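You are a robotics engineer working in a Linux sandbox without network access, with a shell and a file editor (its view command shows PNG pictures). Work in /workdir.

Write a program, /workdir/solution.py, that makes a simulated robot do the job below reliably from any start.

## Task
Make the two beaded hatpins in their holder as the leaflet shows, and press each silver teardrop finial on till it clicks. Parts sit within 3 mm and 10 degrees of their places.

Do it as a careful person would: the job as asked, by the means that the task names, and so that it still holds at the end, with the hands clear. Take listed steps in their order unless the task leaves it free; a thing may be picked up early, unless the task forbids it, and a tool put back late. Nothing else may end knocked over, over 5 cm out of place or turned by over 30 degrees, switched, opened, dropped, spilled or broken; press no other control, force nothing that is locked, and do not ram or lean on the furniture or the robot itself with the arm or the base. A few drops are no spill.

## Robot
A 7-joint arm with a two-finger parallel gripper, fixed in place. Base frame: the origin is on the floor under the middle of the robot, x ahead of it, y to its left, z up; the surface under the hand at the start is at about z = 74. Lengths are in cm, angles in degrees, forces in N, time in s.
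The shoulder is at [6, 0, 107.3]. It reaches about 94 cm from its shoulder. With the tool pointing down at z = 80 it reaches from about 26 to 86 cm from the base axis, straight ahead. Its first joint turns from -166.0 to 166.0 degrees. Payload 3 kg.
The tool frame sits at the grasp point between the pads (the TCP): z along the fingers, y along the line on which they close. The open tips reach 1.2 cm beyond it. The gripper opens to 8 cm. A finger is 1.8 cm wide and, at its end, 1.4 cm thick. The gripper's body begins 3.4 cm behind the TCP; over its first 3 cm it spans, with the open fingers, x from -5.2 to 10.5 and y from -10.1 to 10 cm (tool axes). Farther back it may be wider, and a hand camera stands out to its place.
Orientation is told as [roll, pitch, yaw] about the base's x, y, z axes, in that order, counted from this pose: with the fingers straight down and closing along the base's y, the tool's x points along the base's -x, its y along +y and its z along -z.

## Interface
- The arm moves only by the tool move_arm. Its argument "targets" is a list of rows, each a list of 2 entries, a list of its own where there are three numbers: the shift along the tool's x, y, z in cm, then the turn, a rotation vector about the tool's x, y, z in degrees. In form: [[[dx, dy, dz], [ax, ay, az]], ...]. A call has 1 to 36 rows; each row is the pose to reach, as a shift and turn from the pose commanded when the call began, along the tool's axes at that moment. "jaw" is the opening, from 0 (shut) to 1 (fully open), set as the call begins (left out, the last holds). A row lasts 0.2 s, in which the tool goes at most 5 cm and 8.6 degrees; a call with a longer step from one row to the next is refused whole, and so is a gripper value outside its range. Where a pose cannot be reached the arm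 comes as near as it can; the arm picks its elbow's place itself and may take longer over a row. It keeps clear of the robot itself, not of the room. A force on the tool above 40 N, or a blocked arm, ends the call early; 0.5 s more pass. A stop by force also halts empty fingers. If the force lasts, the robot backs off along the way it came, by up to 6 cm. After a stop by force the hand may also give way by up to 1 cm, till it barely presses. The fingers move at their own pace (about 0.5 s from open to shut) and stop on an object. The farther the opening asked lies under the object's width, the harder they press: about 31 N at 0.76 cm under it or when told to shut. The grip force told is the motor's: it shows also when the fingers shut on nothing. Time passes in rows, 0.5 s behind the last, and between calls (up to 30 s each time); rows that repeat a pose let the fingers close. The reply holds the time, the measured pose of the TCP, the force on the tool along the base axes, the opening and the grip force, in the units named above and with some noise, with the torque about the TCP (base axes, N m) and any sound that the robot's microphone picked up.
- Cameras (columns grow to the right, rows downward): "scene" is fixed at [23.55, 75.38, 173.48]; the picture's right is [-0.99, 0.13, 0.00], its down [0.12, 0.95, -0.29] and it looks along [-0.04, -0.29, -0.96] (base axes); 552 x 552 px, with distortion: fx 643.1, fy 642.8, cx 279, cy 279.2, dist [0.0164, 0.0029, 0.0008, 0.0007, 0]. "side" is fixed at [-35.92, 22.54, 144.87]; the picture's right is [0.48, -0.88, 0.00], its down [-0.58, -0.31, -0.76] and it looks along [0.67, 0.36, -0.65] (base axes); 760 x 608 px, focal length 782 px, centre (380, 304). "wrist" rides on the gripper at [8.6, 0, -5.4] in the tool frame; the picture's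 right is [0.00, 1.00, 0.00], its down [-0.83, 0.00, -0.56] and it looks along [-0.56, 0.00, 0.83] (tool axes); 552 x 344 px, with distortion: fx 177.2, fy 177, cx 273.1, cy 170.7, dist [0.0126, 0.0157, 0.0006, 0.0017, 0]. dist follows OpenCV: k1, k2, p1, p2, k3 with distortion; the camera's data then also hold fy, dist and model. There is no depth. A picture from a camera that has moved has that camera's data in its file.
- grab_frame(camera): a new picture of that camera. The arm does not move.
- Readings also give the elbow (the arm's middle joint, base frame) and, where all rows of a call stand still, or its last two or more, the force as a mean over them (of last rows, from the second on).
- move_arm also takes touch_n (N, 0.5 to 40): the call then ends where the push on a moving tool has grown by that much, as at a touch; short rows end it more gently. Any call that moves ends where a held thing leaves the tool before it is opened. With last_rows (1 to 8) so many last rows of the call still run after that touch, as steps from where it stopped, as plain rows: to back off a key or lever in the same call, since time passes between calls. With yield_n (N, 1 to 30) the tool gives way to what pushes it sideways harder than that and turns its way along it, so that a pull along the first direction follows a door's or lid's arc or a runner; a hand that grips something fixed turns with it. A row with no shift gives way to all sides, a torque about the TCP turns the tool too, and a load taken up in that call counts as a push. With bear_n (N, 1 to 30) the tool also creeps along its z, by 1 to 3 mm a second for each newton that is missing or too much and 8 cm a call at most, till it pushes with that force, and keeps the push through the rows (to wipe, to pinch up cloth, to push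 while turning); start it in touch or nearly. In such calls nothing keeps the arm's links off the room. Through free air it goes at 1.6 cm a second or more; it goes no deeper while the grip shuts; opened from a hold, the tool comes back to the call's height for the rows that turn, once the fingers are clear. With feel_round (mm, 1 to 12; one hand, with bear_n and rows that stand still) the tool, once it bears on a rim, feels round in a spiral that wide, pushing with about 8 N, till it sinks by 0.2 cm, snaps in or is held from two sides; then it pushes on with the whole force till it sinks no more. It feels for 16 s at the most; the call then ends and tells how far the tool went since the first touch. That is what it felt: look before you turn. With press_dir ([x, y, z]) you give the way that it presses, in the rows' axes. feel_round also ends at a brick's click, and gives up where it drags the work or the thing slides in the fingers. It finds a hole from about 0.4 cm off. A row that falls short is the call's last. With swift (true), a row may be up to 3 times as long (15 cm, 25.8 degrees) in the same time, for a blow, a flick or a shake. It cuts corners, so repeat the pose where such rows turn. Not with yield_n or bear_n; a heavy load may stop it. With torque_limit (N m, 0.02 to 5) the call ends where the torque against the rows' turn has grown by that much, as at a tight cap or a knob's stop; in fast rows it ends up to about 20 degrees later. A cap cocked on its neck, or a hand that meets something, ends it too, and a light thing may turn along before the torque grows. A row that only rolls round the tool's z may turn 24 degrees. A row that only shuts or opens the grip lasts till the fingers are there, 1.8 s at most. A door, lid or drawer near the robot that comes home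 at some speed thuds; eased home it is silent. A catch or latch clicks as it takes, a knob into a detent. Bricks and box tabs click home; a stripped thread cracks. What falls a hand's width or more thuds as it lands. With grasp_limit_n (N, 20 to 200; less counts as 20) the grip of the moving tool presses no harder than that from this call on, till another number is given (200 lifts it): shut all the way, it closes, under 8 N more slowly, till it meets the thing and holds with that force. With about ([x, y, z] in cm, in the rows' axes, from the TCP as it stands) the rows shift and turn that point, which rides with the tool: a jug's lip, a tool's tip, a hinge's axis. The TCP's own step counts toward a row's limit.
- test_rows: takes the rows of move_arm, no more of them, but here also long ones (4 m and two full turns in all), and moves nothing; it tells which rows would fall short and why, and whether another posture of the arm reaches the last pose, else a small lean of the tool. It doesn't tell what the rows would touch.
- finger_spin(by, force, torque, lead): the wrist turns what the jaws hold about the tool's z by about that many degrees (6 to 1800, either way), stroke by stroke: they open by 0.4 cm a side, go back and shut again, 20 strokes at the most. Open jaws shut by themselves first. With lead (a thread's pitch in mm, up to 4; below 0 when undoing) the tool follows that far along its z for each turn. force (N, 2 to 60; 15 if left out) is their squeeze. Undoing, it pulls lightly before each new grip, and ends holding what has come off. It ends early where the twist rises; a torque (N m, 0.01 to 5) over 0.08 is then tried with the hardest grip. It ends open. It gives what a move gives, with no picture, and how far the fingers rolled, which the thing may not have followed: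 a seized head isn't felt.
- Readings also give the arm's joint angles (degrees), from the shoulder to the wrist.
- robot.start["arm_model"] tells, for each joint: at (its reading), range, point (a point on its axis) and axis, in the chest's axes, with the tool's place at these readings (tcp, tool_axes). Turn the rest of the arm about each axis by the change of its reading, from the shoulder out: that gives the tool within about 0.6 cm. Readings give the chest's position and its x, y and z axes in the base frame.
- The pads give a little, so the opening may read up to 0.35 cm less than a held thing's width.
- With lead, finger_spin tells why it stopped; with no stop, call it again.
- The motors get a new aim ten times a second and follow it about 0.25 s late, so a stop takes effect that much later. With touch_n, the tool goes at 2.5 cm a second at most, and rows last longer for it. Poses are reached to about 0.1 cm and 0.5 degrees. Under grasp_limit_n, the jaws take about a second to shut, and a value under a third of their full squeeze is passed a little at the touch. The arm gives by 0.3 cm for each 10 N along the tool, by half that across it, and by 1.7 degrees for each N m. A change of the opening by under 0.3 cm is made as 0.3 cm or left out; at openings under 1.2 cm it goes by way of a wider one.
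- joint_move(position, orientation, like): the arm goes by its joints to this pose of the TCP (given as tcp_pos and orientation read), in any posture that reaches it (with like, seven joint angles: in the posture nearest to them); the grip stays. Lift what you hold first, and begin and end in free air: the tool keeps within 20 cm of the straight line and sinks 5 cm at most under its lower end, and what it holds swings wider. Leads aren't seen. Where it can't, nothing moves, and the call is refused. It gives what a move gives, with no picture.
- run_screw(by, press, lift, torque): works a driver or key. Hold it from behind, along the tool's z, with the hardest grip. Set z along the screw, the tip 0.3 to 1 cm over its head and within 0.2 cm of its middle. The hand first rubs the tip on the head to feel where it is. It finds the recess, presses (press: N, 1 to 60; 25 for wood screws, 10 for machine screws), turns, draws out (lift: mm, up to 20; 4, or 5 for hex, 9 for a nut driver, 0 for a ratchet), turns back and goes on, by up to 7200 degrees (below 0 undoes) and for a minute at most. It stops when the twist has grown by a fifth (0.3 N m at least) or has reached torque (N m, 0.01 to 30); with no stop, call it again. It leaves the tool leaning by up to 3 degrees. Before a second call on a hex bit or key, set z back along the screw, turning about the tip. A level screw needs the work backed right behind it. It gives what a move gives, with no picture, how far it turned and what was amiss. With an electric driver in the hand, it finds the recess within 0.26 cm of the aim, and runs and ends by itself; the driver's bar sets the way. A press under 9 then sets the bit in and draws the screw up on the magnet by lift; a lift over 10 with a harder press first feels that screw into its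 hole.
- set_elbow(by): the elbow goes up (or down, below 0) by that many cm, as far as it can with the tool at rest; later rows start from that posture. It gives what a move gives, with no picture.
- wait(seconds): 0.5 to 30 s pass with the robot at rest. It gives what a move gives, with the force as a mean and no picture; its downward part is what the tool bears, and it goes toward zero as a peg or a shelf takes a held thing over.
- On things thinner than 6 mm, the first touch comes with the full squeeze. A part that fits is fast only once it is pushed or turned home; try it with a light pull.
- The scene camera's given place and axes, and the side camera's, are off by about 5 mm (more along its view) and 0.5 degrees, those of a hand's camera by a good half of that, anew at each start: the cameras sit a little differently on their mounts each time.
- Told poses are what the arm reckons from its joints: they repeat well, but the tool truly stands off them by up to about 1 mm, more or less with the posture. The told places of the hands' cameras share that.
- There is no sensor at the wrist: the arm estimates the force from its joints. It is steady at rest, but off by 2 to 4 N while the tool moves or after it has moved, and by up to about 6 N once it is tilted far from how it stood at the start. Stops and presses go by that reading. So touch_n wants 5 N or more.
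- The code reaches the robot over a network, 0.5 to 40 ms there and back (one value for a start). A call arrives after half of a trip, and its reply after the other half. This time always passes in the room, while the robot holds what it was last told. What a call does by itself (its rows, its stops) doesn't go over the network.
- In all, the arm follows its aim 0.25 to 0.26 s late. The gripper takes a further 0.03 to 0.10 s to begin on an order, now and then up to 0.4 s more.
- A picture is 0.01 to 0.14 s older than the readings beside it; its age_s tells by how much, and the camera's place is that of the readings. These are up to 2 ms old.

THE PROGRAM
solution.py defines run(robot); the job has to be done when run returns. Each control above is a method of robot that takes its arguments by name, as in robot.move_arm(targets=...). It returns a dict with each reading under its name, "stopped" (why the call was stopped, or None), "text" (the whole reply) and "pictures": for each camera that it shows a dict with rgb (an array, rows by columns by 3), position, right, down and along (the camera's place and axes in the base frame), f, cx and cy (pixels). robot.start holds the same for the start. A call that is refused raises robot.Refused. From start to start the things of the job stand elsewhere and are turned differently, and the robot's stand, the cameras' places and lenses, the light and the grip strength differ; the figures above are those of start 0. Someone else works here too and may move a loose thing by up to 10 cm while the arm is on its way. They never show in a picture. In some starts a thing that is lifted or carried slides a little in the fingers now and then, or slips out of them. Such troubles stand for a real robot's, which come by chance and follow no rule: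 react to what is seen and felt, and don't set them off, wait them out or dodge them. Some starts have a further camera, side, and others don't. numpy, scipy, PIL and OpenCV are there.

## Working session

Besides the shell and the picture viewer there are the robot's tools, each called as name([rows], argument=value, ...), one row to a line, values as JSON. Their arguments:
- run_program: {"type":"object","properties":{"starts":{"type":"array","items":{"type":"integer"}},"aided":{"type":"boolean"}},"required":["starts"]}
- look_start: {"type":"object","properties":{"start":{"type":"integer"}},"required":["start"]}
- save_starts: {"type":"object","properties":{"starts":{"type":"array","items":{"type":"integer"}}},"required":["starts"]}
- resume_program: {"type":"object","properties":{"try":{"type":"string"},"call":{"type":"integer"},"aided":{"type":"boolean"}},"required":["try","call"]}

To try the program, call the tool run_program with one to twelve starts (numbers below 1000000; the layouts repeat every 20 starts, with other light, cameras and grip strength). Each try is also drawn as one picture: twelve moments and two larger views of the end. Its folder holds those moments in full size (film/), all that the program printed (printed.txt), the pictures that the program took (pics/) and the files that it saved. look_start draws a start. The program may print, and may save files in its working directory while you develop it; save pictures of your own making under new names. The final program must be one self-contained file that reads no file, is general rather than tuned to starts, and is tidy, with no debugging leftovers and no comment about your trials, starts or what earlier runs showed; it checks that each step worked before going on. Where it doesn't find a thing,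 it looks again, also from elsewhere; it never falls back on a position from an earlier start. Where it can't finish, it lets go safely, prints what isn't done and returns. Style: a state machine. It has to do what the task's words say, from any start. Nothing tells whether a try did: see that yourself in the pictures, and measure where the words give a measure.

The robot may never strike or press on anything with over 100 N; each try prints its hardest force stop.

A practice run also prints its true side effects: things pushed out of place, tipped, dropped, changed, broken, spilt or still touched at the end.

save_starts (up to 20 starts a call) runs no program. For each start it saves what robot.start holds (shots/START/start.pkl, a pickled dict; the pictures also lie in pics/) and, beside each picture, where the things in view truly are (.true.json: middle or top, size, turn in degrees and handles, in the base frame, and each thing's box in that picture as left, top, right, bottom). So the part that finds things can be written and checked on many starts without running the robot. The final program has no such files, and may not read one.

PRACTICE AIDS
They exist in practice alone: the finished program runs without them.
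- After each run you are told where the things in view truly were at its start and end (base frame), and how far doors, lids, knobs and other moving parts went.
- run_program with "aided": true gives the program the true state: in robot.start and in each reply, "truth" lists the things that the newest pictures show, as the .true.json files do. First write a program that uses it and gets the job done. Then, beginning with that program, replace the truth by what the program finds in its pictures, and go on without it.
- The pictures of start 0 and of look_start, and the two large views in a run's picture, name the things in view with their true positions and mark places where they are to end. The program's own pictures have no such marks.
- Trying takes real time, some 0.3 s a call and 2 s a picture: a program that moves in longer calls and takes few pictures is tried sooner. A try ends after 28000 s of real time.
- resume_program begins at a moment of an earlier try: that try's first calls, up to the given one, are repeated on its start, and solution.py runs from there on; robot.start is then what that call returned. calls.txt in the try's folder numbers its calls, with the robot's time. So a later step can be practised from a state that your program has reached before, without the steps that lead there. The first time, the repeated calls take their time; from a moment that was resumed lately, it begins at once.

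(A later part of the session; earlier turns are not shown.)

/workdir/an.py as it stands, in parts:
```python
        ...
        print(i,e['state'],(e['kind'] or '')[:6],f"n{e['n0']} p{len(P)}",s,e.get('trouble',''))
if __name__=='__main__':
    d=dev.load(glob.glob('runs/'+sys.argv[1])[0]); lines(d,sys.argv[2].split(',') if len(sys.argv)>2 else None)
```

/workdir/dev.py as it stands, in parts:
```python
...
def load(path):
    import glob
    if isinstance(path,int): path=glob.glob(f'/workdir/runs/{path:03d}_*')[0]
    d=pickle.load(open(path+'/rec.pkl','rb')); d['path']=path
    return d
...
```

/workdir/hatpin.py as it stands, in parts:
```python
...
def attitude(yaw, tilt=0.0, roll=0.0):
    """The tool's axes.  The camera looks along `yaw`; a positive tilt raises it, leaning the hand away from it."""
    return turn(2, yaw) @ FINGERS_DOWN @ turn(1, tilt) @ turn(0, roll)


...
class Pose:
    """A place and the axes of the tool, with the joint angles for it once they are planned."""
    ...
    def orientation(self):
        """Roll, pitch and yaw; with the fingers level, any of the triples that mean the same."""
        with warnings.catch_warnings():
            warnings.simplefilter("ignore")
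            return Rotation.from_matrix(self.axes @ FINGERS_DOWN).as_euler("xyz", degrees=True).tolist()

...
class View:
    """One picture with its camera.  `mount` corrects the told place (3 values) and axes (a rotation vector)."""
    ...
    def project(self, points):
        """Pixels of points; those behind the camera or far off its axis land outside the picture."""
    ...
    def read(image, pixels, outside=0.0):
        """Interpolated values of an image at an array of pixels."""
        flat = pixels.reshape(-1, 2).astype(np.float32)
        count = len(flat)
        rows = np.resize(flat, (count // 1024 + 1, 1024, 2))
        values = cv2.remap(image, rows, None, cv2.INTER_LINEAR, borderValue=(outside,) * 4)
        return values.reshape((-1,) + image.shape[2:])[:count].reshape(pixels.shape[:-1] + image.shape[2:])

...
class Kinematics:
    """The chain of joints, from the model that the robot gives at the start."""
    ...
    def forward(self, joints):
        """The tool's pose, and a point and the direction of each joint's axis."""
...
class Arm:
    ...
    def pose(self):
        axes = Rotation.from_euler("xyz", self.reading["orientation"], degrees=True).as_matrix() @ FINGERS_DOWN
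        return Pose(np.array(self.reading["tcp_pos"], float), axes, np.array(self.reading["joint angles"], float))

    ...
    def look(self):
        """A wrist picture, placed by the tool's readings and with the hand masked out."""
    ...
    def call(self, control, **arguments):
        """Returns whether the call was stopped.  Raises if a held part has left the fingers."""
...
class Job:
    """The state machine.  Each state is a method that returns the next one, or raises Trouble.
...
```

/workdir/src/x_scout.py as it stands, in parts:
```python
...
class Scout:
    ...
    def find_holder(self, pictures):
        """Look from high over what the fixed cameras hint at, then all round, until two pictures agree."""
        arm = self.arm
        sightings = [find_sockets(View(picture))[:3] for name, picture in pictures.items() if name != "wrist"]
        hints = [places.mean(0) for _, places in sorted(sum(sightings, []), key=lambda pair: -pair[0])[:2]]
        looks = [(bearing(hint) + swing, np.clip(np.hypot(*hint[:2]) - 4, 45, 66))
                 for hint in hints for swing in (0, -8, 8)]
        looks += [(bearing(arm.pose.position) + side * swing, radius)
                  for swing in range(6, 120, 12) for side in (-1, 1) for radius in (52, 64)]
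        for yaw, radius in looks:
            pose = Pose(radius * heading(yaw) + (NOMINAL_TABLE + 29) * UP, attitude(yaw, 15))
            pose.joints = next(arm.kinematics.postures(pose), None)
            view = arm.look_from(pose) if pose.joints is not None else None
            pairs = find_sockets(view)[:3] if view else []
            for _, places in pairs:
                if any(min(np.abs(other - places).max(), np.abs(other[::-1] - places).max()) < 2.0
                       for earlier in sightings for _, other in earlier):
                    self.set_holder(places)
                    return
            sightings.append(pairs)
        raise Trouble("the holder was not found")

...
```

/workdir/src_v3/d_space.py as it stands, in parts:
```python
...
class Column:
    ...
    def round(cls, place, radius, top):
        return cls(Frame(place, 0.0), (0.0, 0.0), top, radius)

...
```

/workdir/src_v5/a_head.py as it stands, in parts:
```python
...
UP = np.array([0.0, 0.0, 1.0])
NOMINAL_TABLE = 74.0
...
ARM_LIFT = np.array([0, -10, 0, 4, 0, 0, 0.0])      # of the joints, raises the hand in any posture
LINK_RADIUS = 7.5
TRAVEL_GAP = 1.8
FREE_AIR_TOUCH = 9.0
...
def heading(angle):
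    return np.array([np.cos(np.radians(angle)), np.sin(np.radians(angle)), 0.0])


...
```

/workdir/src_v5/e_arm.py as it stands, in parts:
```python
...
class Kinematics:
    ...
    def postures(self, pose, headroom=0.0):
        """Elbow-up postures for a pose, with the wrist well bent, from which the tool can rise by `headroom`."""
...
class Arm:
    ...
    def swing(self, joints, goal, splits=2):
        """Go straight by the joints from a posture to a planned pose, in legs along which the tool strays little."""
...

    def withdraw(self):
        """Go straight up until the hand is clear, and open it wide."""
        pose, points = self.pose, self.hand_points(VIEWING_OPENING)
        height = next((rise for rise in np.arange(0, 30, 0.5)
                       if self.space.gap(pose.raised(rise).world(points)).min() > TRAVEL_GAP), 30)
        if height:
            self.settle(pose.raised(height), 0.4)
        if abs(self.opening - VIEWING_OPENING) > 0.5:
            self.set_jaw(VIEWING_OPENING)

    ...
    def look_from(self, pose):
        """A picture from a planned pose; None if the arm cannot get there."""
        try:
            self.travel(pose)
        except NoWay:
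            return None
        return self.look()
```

View /workdir/v/s102b.png

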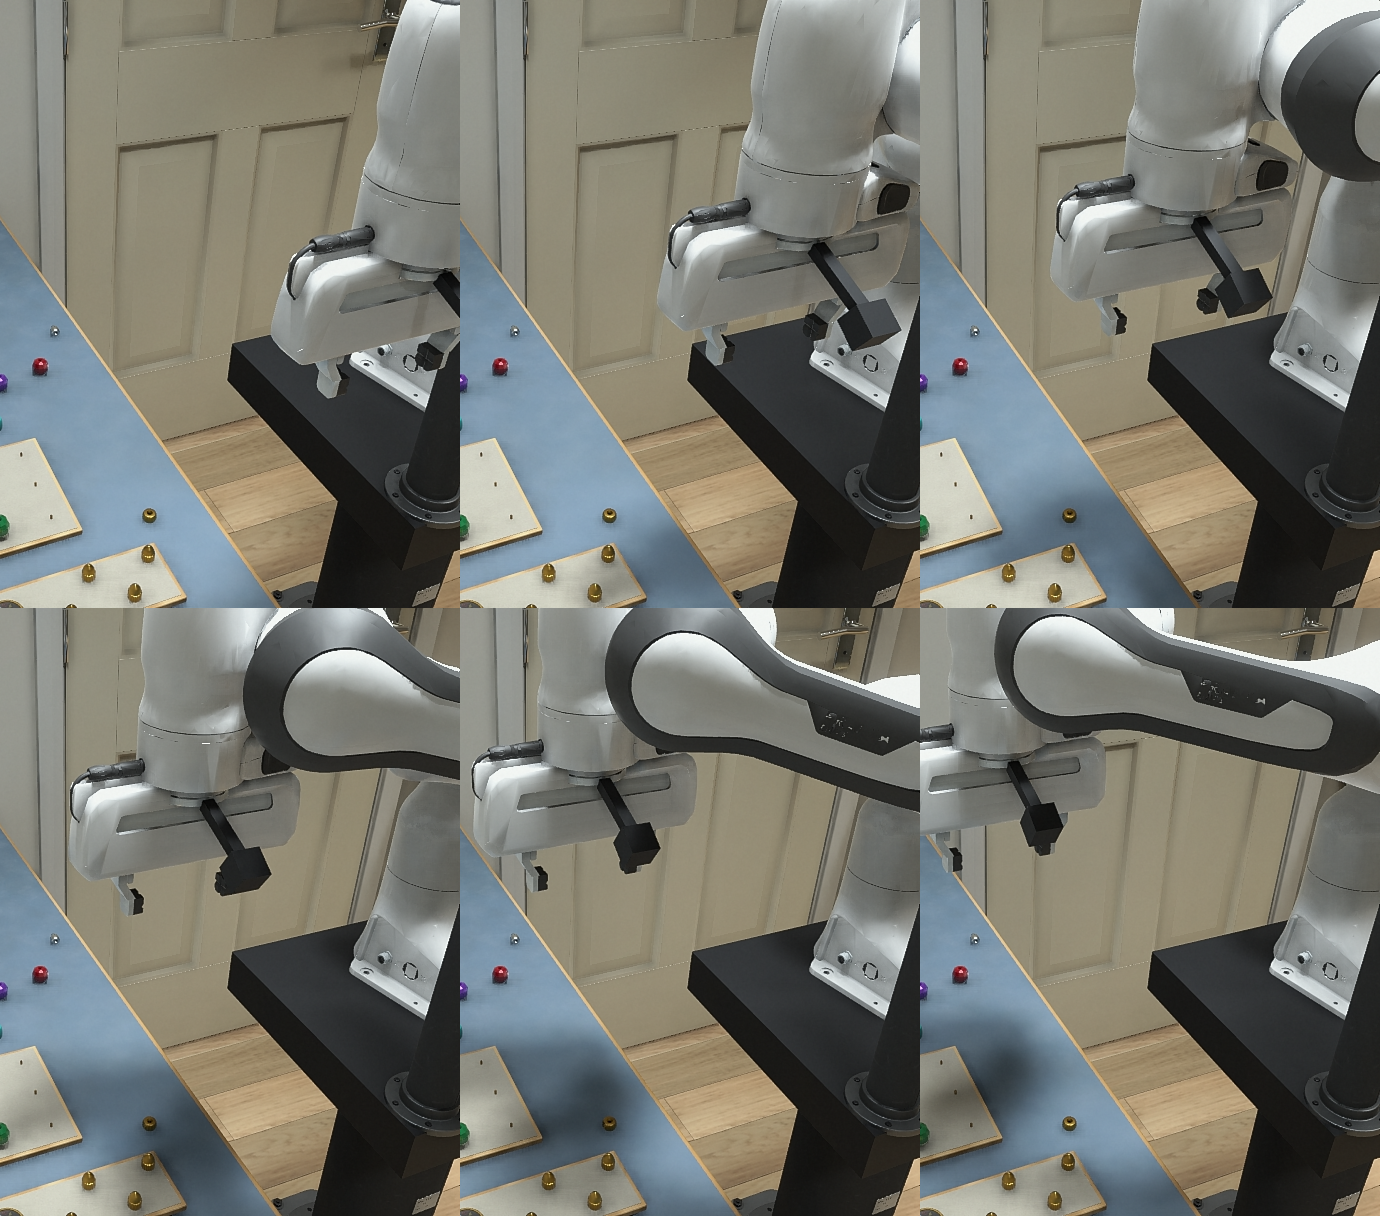

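```bash
cd /workdir; cat > t30.py <<'E'
from an import *
import pickle,os
rows=[]
for p in glob.glob('shots/*/start.pkl'): rows.append((int(p.split('/')[1]),pickle.load(open(p,'rb'))))
for p in glob.glob('runs/0[12]*/rec.pkl'):
    n=int(p.split('start')[1].split('/')[0])
    if n not in [r[0] for r in rows]: rows.append((n,dev.load(os.path.dirname(p))['start']))
for n,s in sorted(rows,key=lambda r:r[1]['tcp_pos'][0])[:int(sys.argv[1])]:
    K=Kinematics(s); pts=K.forward(np.array(s['joint angles']))[1]
    print(n,s['tcp_pos'],s['joint angles'],'elbow',pts[3],'wrist',pts[5],'scene',s['pictures'].get('scene',{}).get('position'))
print(len(rows)); print(s.keys()); print(s['text'][:1500])
E
python3 t30.py 22
```

```text
102 [-22.43, 34.4, 99.83] [58.7, -32.1, 68.7, 141.3, 36.1, 57.3, 102.4] elbow [ -7.98  -8.18 135.66] wrist [-20.5   25.83 120.52] scene [ 16.09  34.82 174.98]
53 [-16.16, 43.79, 107.79] [116.7, -9.9, 0.1, 128.8, 0.0, 61.1, 116.8] elbow [  4.78   2.4  139.85] wrist [-12.19  35.96 128.52] scene [ 11.17  43.37 183.67]
48 [-12.23, 47.95, 109.25] [61.5, -10.2, 47.1, 123.1, 8.3, 64.1, 104.6] elbow [  0.67   2.82 139.4 ] wrist [-10.04  39.41 129.98] scene [-49.15  80.46 137.54]
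32 [-9.22, 45.79, 106.58] [58.9, -15.8, 47.0, 131.2, 13.3, 60.4, 98.2] elbow [ -0.81   0.39 139.26] wrist [ -8.    37.1  127.26] scene [-48.1   78.77 134.79]
201 [-8.36, 47.8, 105.02] [54.8, -10.9, 50.3, 129.7, 9.9, 57.7, 99.1] elbow [  0.33   2.99 139.32] wrist [ -7.    39.08 125.66] scene [ 41.23  18.15 172.94]
213 [-6.5, 48.11, 105.64] [46.4, -13.9, 55.7, 129.5, 13.4, 59.1, 94.3] elbow [ -1.06   2.48 139.1 ] wrist [ -5.79  39.3  126.29] scene [ 31.26  19.12 177.  ]
52 [-5.14, 47.65, 105.07] [54.2, -12.7, 47.1, 131.4, 10.9, 57.8, 94.8] elbow [  0.24   2.35 139.35] wrist [ -4.35  38.9  125.74] scene [ 33.04  31.45 175.8 ]
210 [-4.9, 50.41, 108.09] [31.6, -15.7, 66.5, 123.4, 16.0, 63.8, 90.1] elbow [ -2.54   3.61 138.6 ] wrist [ -4.89  41.58 128.83] scene [ 12.69  18.4  171.79]
14 [-3.63, 45.0, 103.51] [48.2, -20.3, 51.7, 137.6, 18.9, 56.7, 87.4] elbow [ -2.93  -0.27 138.72] wrist [ -3.99  36.21 124.21] scene [ 37.31  23.37 166.84]
42 [-2.9, 43.01, 101.39] [54.3, -20.8, 46.5, 143.0, 18.7, 53.2, 87.4] elbow [ -2.32  -1.3  138.85] wrist [ -3.34  34.2  122.09] scene [ 17.6   29.34 166.95]
21 [-1.92, 48.43, 105.11] [51.0, -12.2, 46.6, 131.1, 10.4, 58.0, 91.3] elbow [  0.63   2.89 139.38] wrist [ -1.74  39.65 125.78] scene [ 25.73  13.73 175.51]
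6 [-1.62, 45.04, 101.12] [38.7, -21.6, 59.4, 139.7, 23.1, 54.0, 82.1] elbow [ -4.45   0.69 138.21] wrist [ -2.84  36.33 121.78] scene [-44.07  64.32 121.57]
200 [-1.17, 40.92, 108.59] [60.0, -29.7, 36.1, 140.4, 18.8, 65.5, 84.3] elbow [ -3.14  -6.11 138.04] wrist [ -2.05  32.16 129.25] scene [-47.56  14.74 118.59]
56 [-0.52, 50.9, 103.34] [66.0, -4.1, 31.0, 128.5, 2.5, 55.0, 95.4] elbow [  4.07   6.12 139.32] wrist [  0.25  42.12 124.07] scene [ 22.32  30.44 167.15]
203 [2.46, 45.79, 99.8] [54.8, -12.2, 39.3, 140.9, 10.2, 49.1, 86.7] elbow [  1.48   2.66 139.54] wrist [  1.99  37.02 120.51] scene [-40.38  43.14 151.34]
207 [2.76, 47.34, 104.09] [50.4, -14.2, 42.1, 135.0, 11.5, 56.1, 85.1] elbow [  0.59   2.12 139.41] wrist [  2.01  38.52 124.74] scene [ 16.35  39.41 175.16]
8 [6.63, 45.9, 109.36] [63.1, -17.8, 24.2, 132.7, 8.0, 63.9, 82.7] elbow [  1.86  -0.7  139.7 ] wrist [  5.54  37.21 130.1 ] scene [-34.94  63.78 159.43]
1 [8.85, 54.38, 105.87] [84.4, 0.2, 2.6, 120.2, 0.0, 59.6, 86.9] elbow [  6.43   8.34 138.86] wrist [  8.38  45.59 126.53] scene [ 27.02  18.19 177.99]
46 [11.96, 52.92, 99.69] [83.2, 2.5, 0.3, 127.1, 0.0, 50.4, 83.5] elbow [  7.08   9.56 138.5 ] wrist [ 11.01  44.18 120.39] scene [ 30.52  10.48 168.24]
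3 [12.36, 39.74, 101.7] [78.9, -21.3, 1.9, 149.7, 0.9, 51.6, 80.2] elbow [  4.99  -3.67 139.73] wrist [ 10.89  31.05 122.34] scene [  5.16  38.65 173.5 ]
4 [13.18, 37.86, 110.3] [78.7, -30.2, 0.5, 143.8, 0.3, 66.5, 79.1] elbow [  4.21  -8.57 138.77] wrist [ 11.51  29.23 130.96] scene [ 21.11   7.29 168.92]
10 [14.7, 53.78, 109.57] [79.5, -1.5, 1.2, 116.6, 0.0, 64.9, 80.8] elbow [  7.18   7.34 139.11] wrist [ 13.37  45.1  130.28] scene [ 23.79  75.97 175.43]
62
dict_keys(['stopped', 'text', 'clock', 'tcp_pos', 'orientation', 'ft_force', 'ft_torque', 'opening', 'grip_force', 'joint angles', 'elbow', 'chest position', 'chest axes', 'pictures', 'arm_model'])
clock: 0.0
tcp_pos: [14.7, 53.78, 109.57]
orientation: [0.0, 0.0, 0.0]
ft_force: [0.0, 0.0, 0.0]
ft_torque: [0.0, 0.0, 0.0]
opening: 7.99
grip_force: 0.1
joint angles: [79.5, -1.5, 1.2, 116.6, 0.0, 64.9, 80.8]
elbow: [7.2, 7.3, 139.1]
chest position: [0.0, 0.01, 107.3]
chest axes: [[1.0, 0.0, 0.0], [0.0, 1.0, 0.0], [0.0, 0.0, 1.0]]
```

```bash
cd /workdir; cat > t31.py <<'E'
from an import *
import pickle,os
def start(n):
    if os.path.exists(f'shots/{n}/start.pkl'): return pickle.load(open(f'shots/{n}/start.pkl','rb'))
    return dev.load(os.path.dirname(sorted(glob.glob(f'runs/*_start{n}/rec.pkl'))[-1]))['start']
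if __name__=='__main__':
    ims=[]
    for n in (102,53,48,32,201,213,52,210,14,42,21,56):
        s=start(n); v=View(s['pictures']['wrist']); im=s['pictures']['wrist']['rgb'][...,::-1].copy()
        for x in range(-30,21,10):
            for y in range(-20,21,10):
                p=v.project(np.array([x,y,74.])).astype(int); cv2.circle(im,p.tolist(),2,(0,255,0) if (x,y)!=(-20,20) else (0,0,255),-1)
        cv2.putText(im,str(n),(5,20),0,.7,(0,255,255),2); ims.append(im[:,:400])
    cv2.imwrite('v/masts.png',np.vstack([np.hstack(ims[i:i+4]) for i in (0,4,8)]))
E
python3 t31.py
```

```text
(no output)
```

View /workdir/v/masts.png

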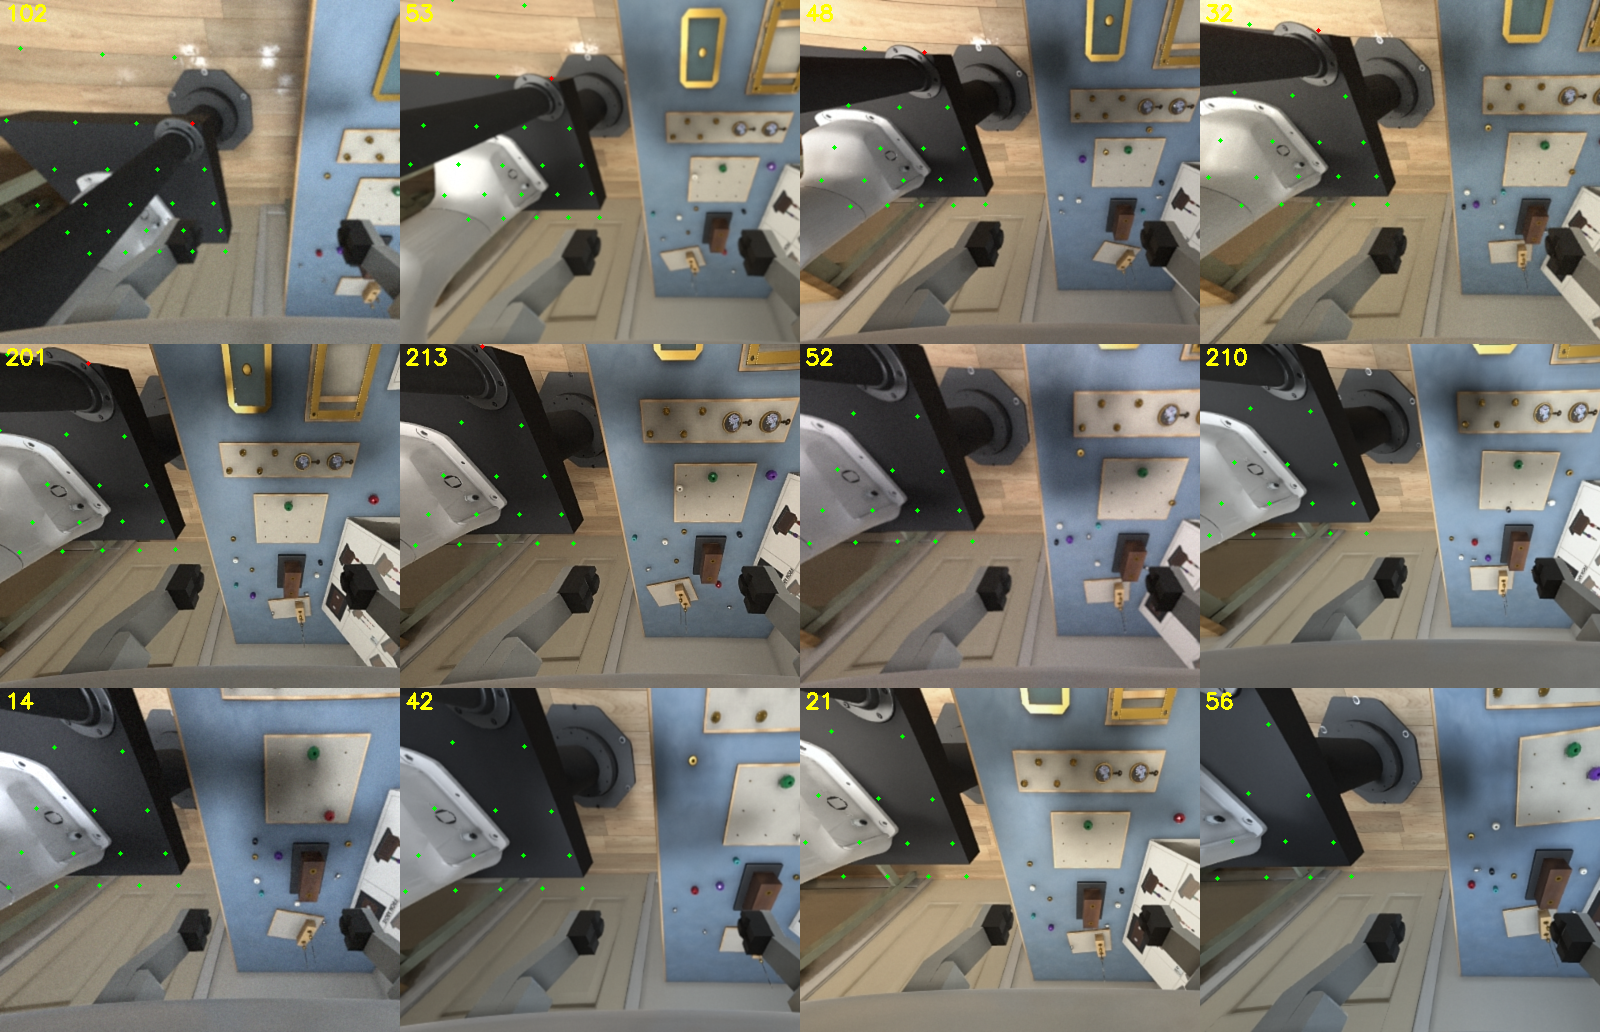

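```bash
cd /workdir; cat > solution.py <<'E'
import sys
sys.path.insert(0,'/workdir')
from hatpin import *
def run(robot):
    j=Job(robot); a=j.arm
    np.set_printoptions(precision=1,suppress=True)
    for k,(yaw,tilt) in enumerate(((40,-50),(40,-65))):
        goal=Pose(np.array([28,50,112.]),attitude(yaw+180,tilt))
        try: a.call(robot.joint_move,position=goal.position.tolist(),orientation=goal.orientation())
        except NoWay as x: print(x); continue
        v=a.look(); im=v.picture['rgb'][...,::-1].copy(); im=cv2.resize(im,None,fx=2,fy=2)
        for z in range(70,190,10):
            p=(2*v.project(np.array([-17.5,17,z]))).astype(int).tolist(); cv2.circle(im,p,2,(0,255,0),-1); cv2.putText(im,str(z),(p[0]+20,p[1]),0,.4,(0,255,255),1)
        cv2.imwrite(f'mast{k}.png',im); print(a.pose.joints)
E
```

```text
(no output)
```

run_program(starts=[202], aided=true)

```text
start 202: the program ran to its end; ended at 7 s after 4 calls; force stops 0; side effects: none; picture: runs/025_start202/film.png
truly, at the start (base frame, cm): hatpin middle [38.9, 69.7, 80.8], turned 90.0 degrees; fluted bead middle [-8.5, 46.3, 74.4], turned 8.0 degrees; faceted bead middle [19.7, 48.5, 75.0], turned -118.0 degrees; glass pearl middle [-1.3, 66.9, 75.5], turned -6.0 degrees; barrel bead middle [6.9, 74.3, 74.8], turned -56.0 degrees; hatpin middle [44.5, 69.7, 80.8], turned 90.0 degrees; barrel bead middle [10.8, 57.0, 74.8], turned -90.0 degrees; fluted bead middle [15.8, 72.2, 74.4], turned -14.0 degrees; faceted bead middle [18.2, 54.5, 75.0], turned 29.0 degrees; glass pearl middle [5.0, 68.3, 75.5], turned -86.0 degrees; teardrop finial middle [27.9, 43.6, 74.6], turned -6.0 degrees; teardrop finial middle [37.8, 53.0, 74.6], turned 31.0 degrees; hatpin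 holder middle [19.5, 63.5, 76.8], turned 0.0 degrees; pin board middle [41.8, 66.3, 75.8], turned 0.0 degrees
truly, at the end (base frame, cm): hatpin middle [38.9, 69.7, 80.8], turned 90.0 degrees; fluted bead middle [-8.5, 46.3, 74.4], turned 8.0 degrees; faceted bead middle [19.7, 48.5, 75.0], turned -118.0 degrees; glass pearl middle [-1.3, 66.9, 75.5], turned -6.0 degrees; barrel bead middle [6.9, 74.3, 74.8], turned -56.0 degrees; hatpin middle [44.5, 69.7, 80.8], turned 90.0 degrees; barrel bead middle [10.8, 57.0, 74.8], turned -90.0 degrees; fluted bead middle [15.8, 72.2, 74.4], turned -14.0 degrees; faceted bead middle [18.2, 54.5, 75.0], turned 29.0 degrees; glass pearl middle [5.0, 68.3, 75.5], turned -86.0 degrees; teardrop finial middle [27.9, 43.6, 74.6], turned -6.0 degrees; teardrop finial middle [37.8, 53.0, 74.6], turned 31.0 degrees; hatpin holder middle [19.5, 63.5, 76.8], turned 0.0 degrees; pin board middle [41.8, 66.3, 75.8], turned 0.0 degrees
[  26.1   42.2   52.4   68.    -1.1  124.7 -137.9]
[  38.2   49.8   36.6   52.2   12.   140.3 -135.7]
```

View /workdir/runs/025_start202/mast1.png

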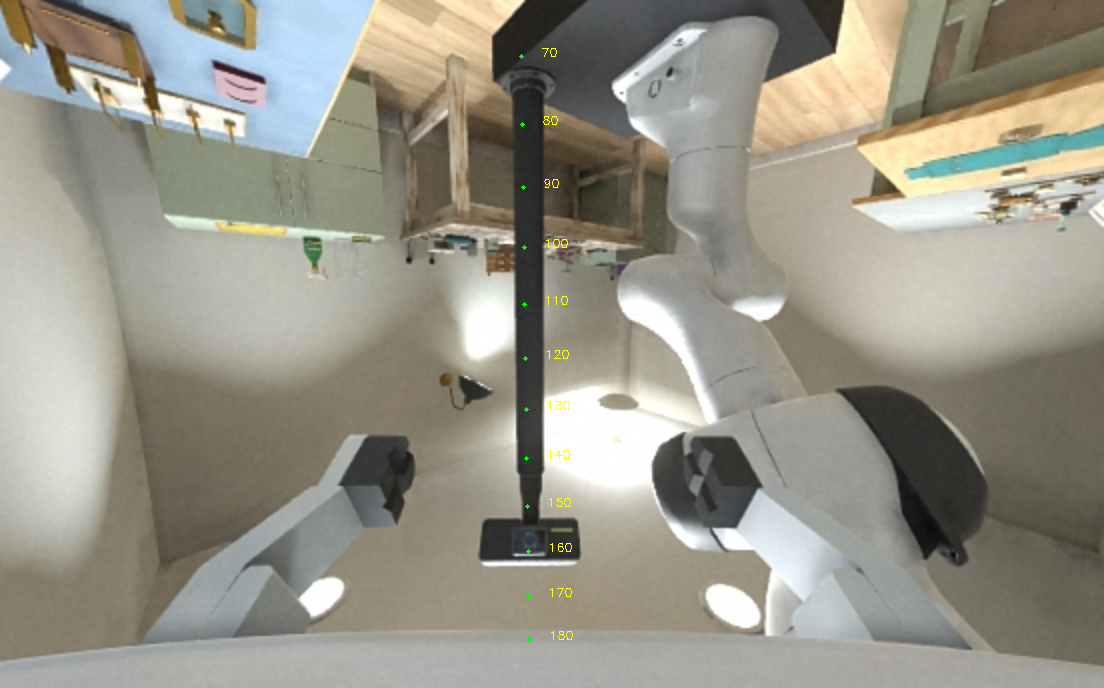

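```bash
cd /workdir; cat > ed.py <<'E'
def sub(f,a,b,n=1):
    f='/workdir/src/'+f; s=open(f).read(); assert s.count(a)>=1,(f,a); s=s.replace(a,b) if n==0 else s.replace(a,b,n); open(f,'w').write(s)
E
python3 - <<'E'
from ed import sub
sub('a_head.py',"LINK_RADIUS = 7.5\n","UPRIGHT = np.array([np.nan, -20, np.nan, 55, 0, 40, np.nan])    # joints that draw the arm up over its base\nLINK_RADIUS = 7.5\n")
sub('e_arm.py','''    def withdraw(self):''','''    def come_round(self, goal):
        """Back away, stand the arm upright and turn it toward a planned pose: the way past the mast on the stand."""
        away = self.pose.joints
        away[0] += 30 * np.sign(away[0] + away[2] - goal.joints[0])
        for joints in away, *(np.where(np.isnan(UPRIGHT), ends, UPRIGHT) for ends in (away, goal.joints)):
            self.swing(self.pose.joints, self.kinematics.forward(joints)[0])

    def withdraw(self):''')
sub('x_scout.py','''        for yaw, radius in looks:
            pose = Pose(radius * heading(yaw) + (NOMINAL_TABLE + 29) * UP, attitude(yaw, 15))
            pose.joints = next(arm.kinematics.postures(pose), None)
            view = arm.look_from(pose) if pose.joints is not None else None
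            pairs''','''        detours = 2
        for yaw, radius in looks:
            pose = Pose(radius * heading(yaw) + (NOMINAL_TABLE + 29) * UP, attitude(yaw, 15))
            pose.joints = next(arm.kinematics.postures(pose), None)
            if pose.joints is None:
                continue
            view = arm.look_from(pose)
            if view is None and detours:
                detours -= 1
                with suppress(NoWay):
                    arm.come_round(pose)
                    view = arm.look_from(pose)
            pairs''')
E
./build.sh; cat > solution.py <<'E'
import sys
sys.path.insert(0,'/workdir')
import devrun
def prep(j,r):
    j.survey=lambda:None
    import atexit
def run(robot): devrun.run(robot,prep)
E
```

```text
(no output)
```

run_program(starts=[102], aided=true)

```text
start 102: the program ran to its end; ended at 45 s after 36 calls; force stops 0; side effects: none; picture: runs/026_start102/film.png
truly, at the start (base frame, cm): hatpin middle [38.9, 69.7, 80.8], turned 90.0 degrees; fluted bead middle [-8.5, 46.3, 74.4], turned 8.0 degrees; faceted bead middle [19.7, 48.5, 75.0], turned -118.0 degrees; glass pearl middle [-1.3, 66.9, 75.5], turned -6.0 degrees; barrel bead middle [6.9, 74.3, 74.8], turned -56.0 degrees; hatpin middle [44.5, 69.7, 80.8], turned 90.0 degrees; barrel bead middle [10.8, 57.0, 74.8], turned -90.0 degrees; fluted bead middle [15.8, 72.2, 74.4], turned -14.0 degrees; faceted bead middle [18.2, 54.5, 75.0], turned 29.0 degrees; glass pearl middle [5.0, 68.3, 75.5], turned -86.0 degrees; teardrop finial middle [27.9, 43.6, 74.6], turned -6.0 degrees; teardrop finial middle [37.8, 53.0, 74.6], turned 31.0 degrees; acorn nut middle [-13.7, 49.0, 75.7], turned 90.0 degrees; acorn nut middle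 [-17.3, 52.1, 75.7], turned 90.0 degrees; casket lid middle [-29.5, 54.0, 75.3], turned 0.0 degrees; acorn nut middle [-13.7, 55.2, 75.7], turned 90.0 degrees
truly, at the end (base frame, cm): hatpin middle [38.9, 69.7, 80.8], turned 90.0 degrees; fluted bead middle [-8.5, 46.3, 74.4], turned 8.0 degrees; faceted bead middle [19.7, 48.5, 75.0], turned -118.0 degrees; glass pearl middle [-1.3, 66.9, 75.5], turned -6.0 degrees; barrel bead middle [6.9, 74.3, 74.8], turned -56.0 degrees; hatpin middle [44.5, 69.7, 80.8], turned 90.0 degrees; barrel bead middle [10.8, 57.0, 74.8], turned -90.0 degrees; fluted bead middle [15.8, 72.2, 74.4], turned -14.0 degrees; faceted bead middle [18.2, 54.5, 75.0], turned 29.0 degrees; glass pearl middle [5.0, 68.3, 75.5], turned -86.0 degrees; teardrop finial middle [27.9, 43.6, 74.6], turned -6.0 degrees; teardrop finial middle [37.8, 53.0, 74.6], turned 31.0 degrees; hatpin holder middle [19.5, 63.5, 76.8], turned 0.0 degrees; bead board middle [-0.5, 62.0, 74.6], turned 0.0 degrees; hatpin leaflet middle [14.4, 86.9, 87.3], turned 0.0 degrees; spare green bead middle [-5.5, 61.5, 75.8], turned 90.0 degrees
(refused 0 joint_move {'position': [-11.1, 51.0, 112.2], 'orientation': [7.1, 13.1, 43.2], 'like': [68.2, -4.4, 34.7, 115.7, 18.6, 69.4, 53.6]} it found no way there; nothing moved at [58.7, -32.1, 68.7, 141.3, 36.1, 57.3, 102.4] )
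(refused 0 joint_move {'position': [-20.4, 42.1, 108.8], 'orientation': [2.3, 10.0, 23.7], 'like': [63.4, -18.2, 51.7, 128.5, 27.3, 63.3, 78.0]} it found no way there; nothing moved at [58.7, -32.1, 68.7, 141.3, 36.1, 57.3, 102.4] )
(refused 0 joint_move {'position': [-22.5, 38.0, 104.8], 'orientation': [0.2, 5.8, 12.4], 'like': [61.1, -25.2, 60.2, 134.9, 31.7, 60.3, 90.2]} it found no way there; nothing moved at [58.7, -32.1, 68.7, 141.3, 36.1, 57.3, 102.4] )
cpu 3 pics 9
```

```bash
cd /workdir; python3 - <<'E'
from an import *
d=dev.load('runs/026_start102')
for l in d['log'][:14]: print(l['n'],l['name'],l['stack'][2:4],l['r']['tcp_pos'],l['r']['joint angles'],l['r']['ft_force'],l['r']['stopped'])
print(len(d['refused']), d['extra']['sockets'])
E
for r in 104 108; do ls runs/021_start$r/pics | wc -l; done; ls runs/021_start104/pics | head -8; cat runs/021_start104/pics/$(ls runs/021_start104/pics | grep json | sed -n 8p)
```

```text
1 joint_move ['come_round', 'find_holder'] [-35.9, 15.61, 99.86] [88.1, -32.4, 69.2, 141.0, 36.3, 57.8, 102.5] [0.2, -0.7, -0.4] None
2 joint_move ['swing', 'swing'] [-49.28, 14.7, 116.38] [87.7, -30.0, 69.3, 119.3, 28.1, 53.9, 102.0] [-0.4, 0.4, -1.0] None
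3 joint_move ['swing', 'swing'] [-56.55, 10.64, 136.66] [87.5, -27.0, 69.2, 97.7, 19.2, 49.6, 101.7] [0.6, 0.5, -1.6] None
4 joint_move ['swing', 'come_round'] [-46.55, -2.63, 177.62] [86.7, -21.5, 68.2, 54.6, 3.6, 40.5, 101.1] [-0.3, 2.6, 0.3] None
5 joint_move ['swing', 'come_round'] [-23.02, 23.57, 186.77] [83.0, -20.5, 34.2, 54.7, 0.9, 40.2, 53.1] [-1.0, 1.0, -0.6] None
6 joint_move ['swing', 'come_round'] [11.85, 29.36, 189.87] [78.0, -19.9, 0.4, 54.8, -0.2, 40.2, 4.7] [-0.1, 1.2, 0.6] None
7 joint_move ['swing', 'travel'] [19.04, 63.5, 148.59] [73.2, 1.9, 5.3, 72.3, 0.2, 60.9, 4.8] [0.2, 1.1, -0.7] None
8 joint_move ['swing', 'swing'] [19.56, 66.3, 124.37] [77.4, 12.5, 1.0, 81.4, 0.7, 71.0, 4.8] [0.1, 0.6, 0.2] None
9 joint_move ['swing', 'swing'] [18.23, 60.53, 102.99] [75.6, 23.3, 3.1, 90.3, 0.1, 81.2, 5.4] [0.2, -0.3, 0.3] None
11 move_arm ['travel', 'touch_holder'] [18.26, 60.54, 103.02] [75.6, 23.3, 3.1, 90.3, 0.1, 81.3, 5.4] [-0.1, -0.4, 0.2] None
12 joint_move ['travel', 'touch_holder'] [19.59, 63.18, 90.43] [76.2, 33.1, 2.5, 94.6, -3.7, 62.5, -9.7] [0.4, -0.9, -0.1] None
13 move_arm ['lower', 'travel'] [19.59, 63.24, 82.96] [75.9, 39.8, 2.8, 95.5, -4.6, 54.4, -8.8] [0.5, -0.8, 1.2] None
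14 move_arm ['feel', 'touch_holder'] [19.65, 63.25, 80.92] [76.0, 42.0, 2.6, 95.1, -5.2, 52.7, -8.3] [0.2, -2.0, 0.5] stopped in row 21: the force on the tool changed by as much as was asked; the commanded pose now lies on the row's line, as far along as the tool got
15 move_arm ['feel', 'touch_holder'] [19.65, 63.25, 80.92] [76.0, 42.0, 2.7, 95.1, -5.3, 52.7, -8.2] [-0.1, -1.9, 0.8] stopped in row 4: the force on the tool changed by as much as was asked; the commanded pose now lies on the row's line, as far along as the tool got
3 [[15.86 63.52 79.58]
 [23.06 63.54 79.58]]
264
260
000_scene.json
000_scene.png
000_side.json
000_side.png
000_wrist.json
000_wrist.png
002_wrist.json
002_wrist.png
{"position": [58.96, 29.78, 97.59], "right": [-0.9714, -0.2371, -0.0007], "down": [-0.1991, 0.8137, 0.5461], "along": [-0.1289, 0.5307, -0.8377], "f": 177.2, "cx": 273.1, "cy": 170.7, "fy": 177.0, "dist": [0.0126, 0.0157, 0.0006, 0.0017, 0], "model": "radial", "age_s": 0.027}
```

```bash
cd /workdir; cat > t32.py <<'E'
import sys,glob,json,numpy as np
run=sys.argv[1]; calls=[l.split() for l in open(f'runs/{run}/calls.txt')]
pics=sorted(glob.glob(f'runs/{run}/pics/*_wrist.json'))
pos={int(p.split('/')[-1][:3]):json.load(open(p))['position'] for p in pics}
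out=[];t0=0
for n,t,_,name in calls:
    n=int(n);t=float(t)
    out.append({'joint_move':'J','move_arm':'m'}.get(name,name[0])+(f'{t-t0:.1f}' if name!='grab_frame' else f"[{n}:{','.join(f'{v:.0f}' for v in pos.get(n,[]))}]")); t0=t
a,b=(int(x) for x in sys.argv[2:4]); print(' '.join(o for o in out[a:b]))
print([ (n,p) for n,p in pos.items() if p[2]>96])
E
python3 t32.py 021_start104 0 0; python3 t32.py 021_start108 0 0
```

```text
[(0, [37.13, 17.68, 109.4]), (2, [48.96, 25.87, 110.49]), (14, [54.28, 26.95, 96.48]), (18, [56.6, 33.49, 97.59]), (21, [58.96, 29.78, 97.59]), (23, [64.14, 22.98, 96.87]), (25, [54.2, 26.97, 96.52]), (28, [57.16, 31.57, 97.48]), (30, [50.51, 37.0, 96.89]), (33, [49.54, 21.91, 98.99]), (35, [33.98, 37.39, 98.93]), (37, [45.23, 48.77, 99.0]), (40, [60.88, 33.18, 99.02]), (42, [73.02, 14.17, 98.37]), (44, [65.1, 6.39, 98.98]), (76, [53.27, 25.12, 97.09]), (78, [47.64, 30.85, 97.18]), (123, [54.12, 22.56, 96.59]), (125, [52.13, 30.17, 96.69]), (169, [53.17, 25.14, 96.8]), (172, [47.56, 30.85, 96.8]), (209, [58.34, 20.1, 96.74]), (212, [52.71, 25.78, 96.75]), (249, [54.26, 26.18, 98.2]), (251, [48.46, 31.73, 98.15]), (323, [47.24, 30.6, 96.13]), (399, [53.48, 25.28, 97.17]), (401, [47.74, 30.94, 97.16]), (432, [58.39, 20.19, 96.73]), (434, [52.74, 25.8, 96.93]), (473, [50.36, 38.36, 100.07]), (475, [49.68, 30.33, 100.05]), (556, [58.09, 19.13, 98.99]), (560, [42.36, 34.58, 98.97]), (562, [53.74, 46.02, 99.01]), (564, [65.88, 26.89, 98.27]), (566, [75.09, 13.47, 98.32]), (568, [73.6, 3.65, 98.94]), (601, [53.39, 25.72, 97.6]), (628, [53.22, 25.8, 97.61]), (630, [53.4, 25.71, 97.53])]

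[(0, [28.69, 30.62, 112.07]), (2, [20.15, 52.37, 110.46]), (15, [24.48, 57.23, 96.62]), (17, [27.35, 51.83, 96.02]), (19, [21.7, 63.45, 97.59]), (22, [26.12, 62.56, 97.62]), (24, [34.61, 61.34, 97.0]), (26, [24.56, 57.22, 96.59]), (29, [23.31, 62.73, 97.62]), (31, [14.77, 62.0, 96.99]), (34, [24.54, 50.44, 99.13]), (36, [2.46, 50.31, 99.09]), (38, [2.45, 66.39, 99.04]), (40, [24.57, 61.48, 98.43]), (43, [48.34, 61.36, 100.34]), (45, [46.47, 50.48, 99.11]), (196, [16.96, 55.08, 96.02]), (232, [32.11, 55.08, 96.45]), (234, [24.18, 55.19, 96.45]), (259, [8.89, 68.91, 98.09]), (271, [24.88, 58.13, 99.4]), (273, [16.92, 58.15, 99.49]), (306, [32.08, 54.85, 96.06]), (308, [24.07, 55.03, 96.11]), (344, [24.65, 55.26, 96.87]), (346, [16.77, 55.37, 96.87]), (376, [32.13, 55.5, 96.89]), (379, [24.14, 55.39, 96.94]), (411, [24.89, 55.26, 96.24]), (413, [16.98, 55.16, 96.28]), (446, [32.04, 55.4, 96.95]), (448, [24.07, 55.35, 96.78]), (589, [24.62, 55.82, 97.7]), (622, [24.4, 55.73, 97.68]), (624, [24.53, 55.78, 97.62])]
```

```bash
cd /workdir; python3 - <<'E'
import glob,json
for run,a,b in (('021_start104',455,575),):
    calls=[l.split() for l in open(f'runs/{run}/calls.txt')]
    pics=sorted(glob.glob(f'runs/{run}/pics/*_wrist.json'))
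    P=[(int(p.split('/')[-1][:3]),json.load(open(p))['position']) for p in pics][1:]
    k=0;t0=0;out=[]
    for n,t,_,name in calls:
        n=int(n);t=float(t)
        if name=='grab_frame': out.append((n,f"\n[{n}/{P[k][0]}:{','.join(f'{v:.0f}' for v in P[k][1])}]")); k+=1
        else: out.append((n,{'joint_move':'J','move_arm':'m'}[name]+f'{t-t0:.1f}'))
        t0=t
    print(' '.join(s for n,s in out if a<=n<=b))
E
```

```text
m1.5 m1.5 m1.6 m1.5 m1.5 m1.5 m1.1 m1.1 m1.1 m1.5 m1.3 J2.0 m4.7 
[468/517:47,42,89] m1.4 J2.1 m2.7 
[472/521:42,46,87] m1.6 J3.2 m3.4 
[476/525:51,36,87] m2.8 J1.9 m1.5 
[480/530:45,39,86] m1.2 m1.1 m1.1 m1.6 m2.3 m1.8 m5.5 J1.7 J1.7 J1.7 J1.8 m13.5 m5.0 m1.1 m1.3 m1.2 m1.3 m1.5 J1.6 m1.1 m2.3 J2.5 J2.5 m2.1 
[505/556:58,19,99] m1.2 J2.0 m2.2 
[509/560:42,35,99] J1.7 
[511/562:54,46,99] J1.3 
[513/564:66,27,98] J1.3 
[515/566:75,13,98] J1.9 
[517/568:74,4,99] J7.2 
[519/570:54,9,88] J3.0 
[521/572:52,16,86] J3.6 
[523/575:55,2,86] m2.2 J1.7 m1.5 
[527/579:52,6,85] m1.7 m2.4 m1.7 m2.5 J2.3 J2.2 m1.5 
[535/587:62,20,84] m1.7 
[537/589:54,23,84] m1.4 m1.3 m1.1 m3.8 m1.3 m1.1 m1.3 m1.9 J2.6 J2.6 m2.7 
[549/601:53,26,98] J2.3 
[551/604:58,19,95] m1.5 m1.2 J1.5 m1.5 m1.1 m1.2 m3.0 m1.5 m1.5 m1.5 m1.5 m1.5 m1.5 m1.7 m1.2 m1.1 m1.1 m1.5 m1.2 J1.6 m1.5 
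[573/626:46,30,95] J2.3 
[575/628:53,26,98]
```

```bash
cd /workdir; cat > solution.py <<'E'
import cv2
def run(robot):
    print(robot.start['text'])
    for c in ('scene','side','wrist'):
        try: robot.grab_frame(camera=c)
        except robot.Refused: pass
E
```

```text
(no output)
```

resume_program(try="021_start104", call=491, aided=true)

```text
start 104: the program ran to its end; ended at 789 s after 3 calls; force stops 0; side effects: hatpin finial is still touched; picture: runs/027_start104/film.png
truly, at the start (base frame, cm): hatpin middle [73.8, 23.8, 80.8], turned 47.0 degrees; fluted bead middle [53.2, 40.6, 74.4], turned 87.0 degrees; faceted bead middle [59.6, 40.1, 75.0], turned 40.0 degrees; glass pearl middle [48.4, 30.0, 74.7], turned 7.0 degrees; barrel bead middle [48.9, 21.4, 74.8], turned 42.0 degrees; hatpin middle [77.9, 19.9, 80.8], turned 47.0 degrees; barrel bead middle [36.4, 41.8, 75.6], turned -107.0 degrees; fluted bead middle [41.2, 41.9, 75.2], turned 25.0 degrees; faceted bead middle [50.4, 53.1, 75.0], turned -23.0 degrees; glass pearl middle [57.7, 43.7, 74.7], turned 62.0 degrees; teardrop finial middle [49.7, 44.7, 75.4], turned -143.0 degrees; teardrop finial middle [58.5, 17.8, 74.6], turned -166.0 degrees; hatpin holder middle [58.7, 31.1, 76.8], turned -45.0 degrees; bead board middle [41.7, 44.6, 74.6], turned -50.0 degrees; pin board middle [73.6, 19.3, 75.8], turned -43.0 degrees; spare green bead middle [38.1, 48.1, 75.8], turned 40.0 degrees
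truly, at the end (base frame, cm): hatpin middle [56.1, 33.7, 81.4], turned 83.0 degrees; fluted bead middle [56.1, 33.6, 80.9], turned -20.0 degrees; faceted bead middle [56.1, 33.7, 82.4], turned 60.0 degrees; glass pearl middle [56.1, 33.7, 84.1], turned 63.0 degrees; barrel bead middle [56.0, 33.7, 85.6], turned 58.0 degrees; hatpin middle [61.2, 28.6, 81.4], turned 52.0 degrees; barrel bead middle [61.3, 28.6, 81.3], turned -177.0 degrees; fluted bead middle [61.2, 28.6, 82.5], turned 17.0 degrees; faceted bead middle [61.2, 28.5, 84.0], turned -29.0 degrees; glass pearl middle [61.2, 28.6, 85.7], turned 68.0 degrees; teardrop finial middle [57.9, 10.4, 109.1], turned 129.0 degrees; teardrop finial middle [56.1, 33.7, 87.4], turned 175.0 degrees; hatpin holder middle [58.7, 31.1, 76.8], turned -45.0 degrees; pin board middle [73.5, 19.4, 75.8], turned -43.0 degrees
clock: 789.3
tcp_pos: [57.54, 10.06, 109.88]
orientation: [0.1, 10.0, -139.1]
ft_force: [0.3, 0.0, 1.0]
ft_torque: [-0.26, 0.15, -0.08]
opening: 1.08
grip_force: 23.8
joint angles: [-79.7, 55.8, 108.4, 123.4, -53.3, 74.8, -173.0]
elbow: [18.1, -22.9, 127.2]
chest position: [0.0, -0.0, 107.31]
chest axes: [[1.0, -0.0001, 0.0], [0.0001, 1.0, 0.0], [0.0, 0.0, 1.0]]
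```

```bash
cd /workdir; cat > t33.py <<'E'
from an import *
import os
for path in sorted(glob.glob('runs/01[4-9]*')+glob.glob('runs/02*')):
    if not os.path.exists(path+'/rec.pkl'): continue
    d=dev.load(path); out=[]
    for k,l in enumerate(d['log']):
        if l['name']=='joint_move' and 'like' in l['kw']:
            dj=np.abs(np.array(l['kw']['like'])-l['r']['joint angles'])
            if dj.max()>20: out.append((l['n'],l['stack'][2:6],'from',d['log'][k-1]['r']['joint angles'],'like',np.round(l['kw']['like']).tolist(),'got',l['r']['joint angles'],l['r']['tcp_pos']))
    j3=max(abs(l['r']['joint angles'][2]) for l in d['log'][3:]); zmax=max(l['r']['tcp_pos'][2] for l in d['log'][3:])
    print(path,'j3max',j3,'zmax',zmax,len(out))
    for o in out[:3]: print('    ',*o)
E
python3 t33.py | cut -c1-330
```

```text
runs/014_start0 j3max 17.4 zmax 98.1 1
     139 ['travel', 'aim', 'run', 'run'] from [86.4, -4.3, 0.9, 148.3, -0.3, 41.2, -2.0] like [73.0, 24.0, -0.0, 108.0, -2.0, 53.0, -16.0] got [83.6, 1.0, 0.7, 140.8, -0.2, 43.5, -4.9] [10.73, 45.77, 92.13]
runs/014_start10 j3max 22.6 zmax 98.27 0
runs/014_start11 j3max 23.6 zmax 104.27 0
runs/014_start14 j3max 36.8 zmax 98.26 0
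runs/014_start15 j3max 13.4 zmax 98.71 0
runs/014_start16 j3max 13.4 zmax 97.46 0
runs/014_start17 j3max 28.5 zmax 98.32 0
runs/014_start18 j3max 16.6 zmax 99.89 0
runs/014_start19 j3max 11.7 zmax 99.82 0
runs/014_start4 j3max 31.3 zmax 96.84 0
runs/014_start7 j3max 21.8 zmax 103.98 0
runs/014_start9 j3max 14.5 zmax 98.36 0
runs/016_start21 j3max 119.1 zmax 107.71 0
runs/016_start22 j3max 7.5 zmax 98.46 0
runs/016_start23 j3max 22.8 zmax 97.47 0
runs/016_start25 j3max 17.5 zmax 94.21 0
runs/016_start26 j3max 34.3 zmax 98.47 0
runs/016_start27 j3max 12.6 zmax 100.21 0
runs/016_start28 j3max 7.0 zmax 99.01 0
runs/016_start32 j3max 47.0 zmax 98.48 0
runs/017_start41 j3max 30.0 zmax 98.28 0
runs/017_start42 j3max 17.9 zmax 98.24 0
runs/017_start43 j3max 32.0 zmax 96.76 0
runs/017_start45 j3max 20.6 zmax 98.3 0
runs/017_start46 j3max 16.6 zmax 98.33 0
runs/017_start47 j3max 20.6 zmax 97.28 0
runs/017_start48 j3max 17.0 zmax 98.18 0
runs/017_start52 j3max 43.1 zmax 98.29 0
runs/017_start53 j3max 21.4 zmax 98.26 0
runs/017_start56 j3max 22.4 zmax 106.97 0
runs/020_start22 j3max 23.6 zmax 98.2 0
runs/020_start23 j3max 32.8 zmax 98.23 0
runs/020_start24 j3max 14.3 zmax 109.26 0
runs/020_start25 j3max 17.4 zmax 98.17 0
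runs/020_start26 j3max 25.0 zmax 94.24 0
runs/020_start27 j3max 12.5 zmax 100.24 0
runs/020_start28 j3max 17.9 zmax 97.45 0
runs/020_start32 j3max 18.3 zmax 98.29 0Traceback (most recent call last):
  File "/workdir/t33.py", line 10, in <module>
    j3=max(abs(l['r']['joint angles'][2]) for l in d['log'][3:]); zmax=max(l['r']['tcp_pos'][2] for l in d['log'][3:])
ValueError: max() iterable argument is empty
```

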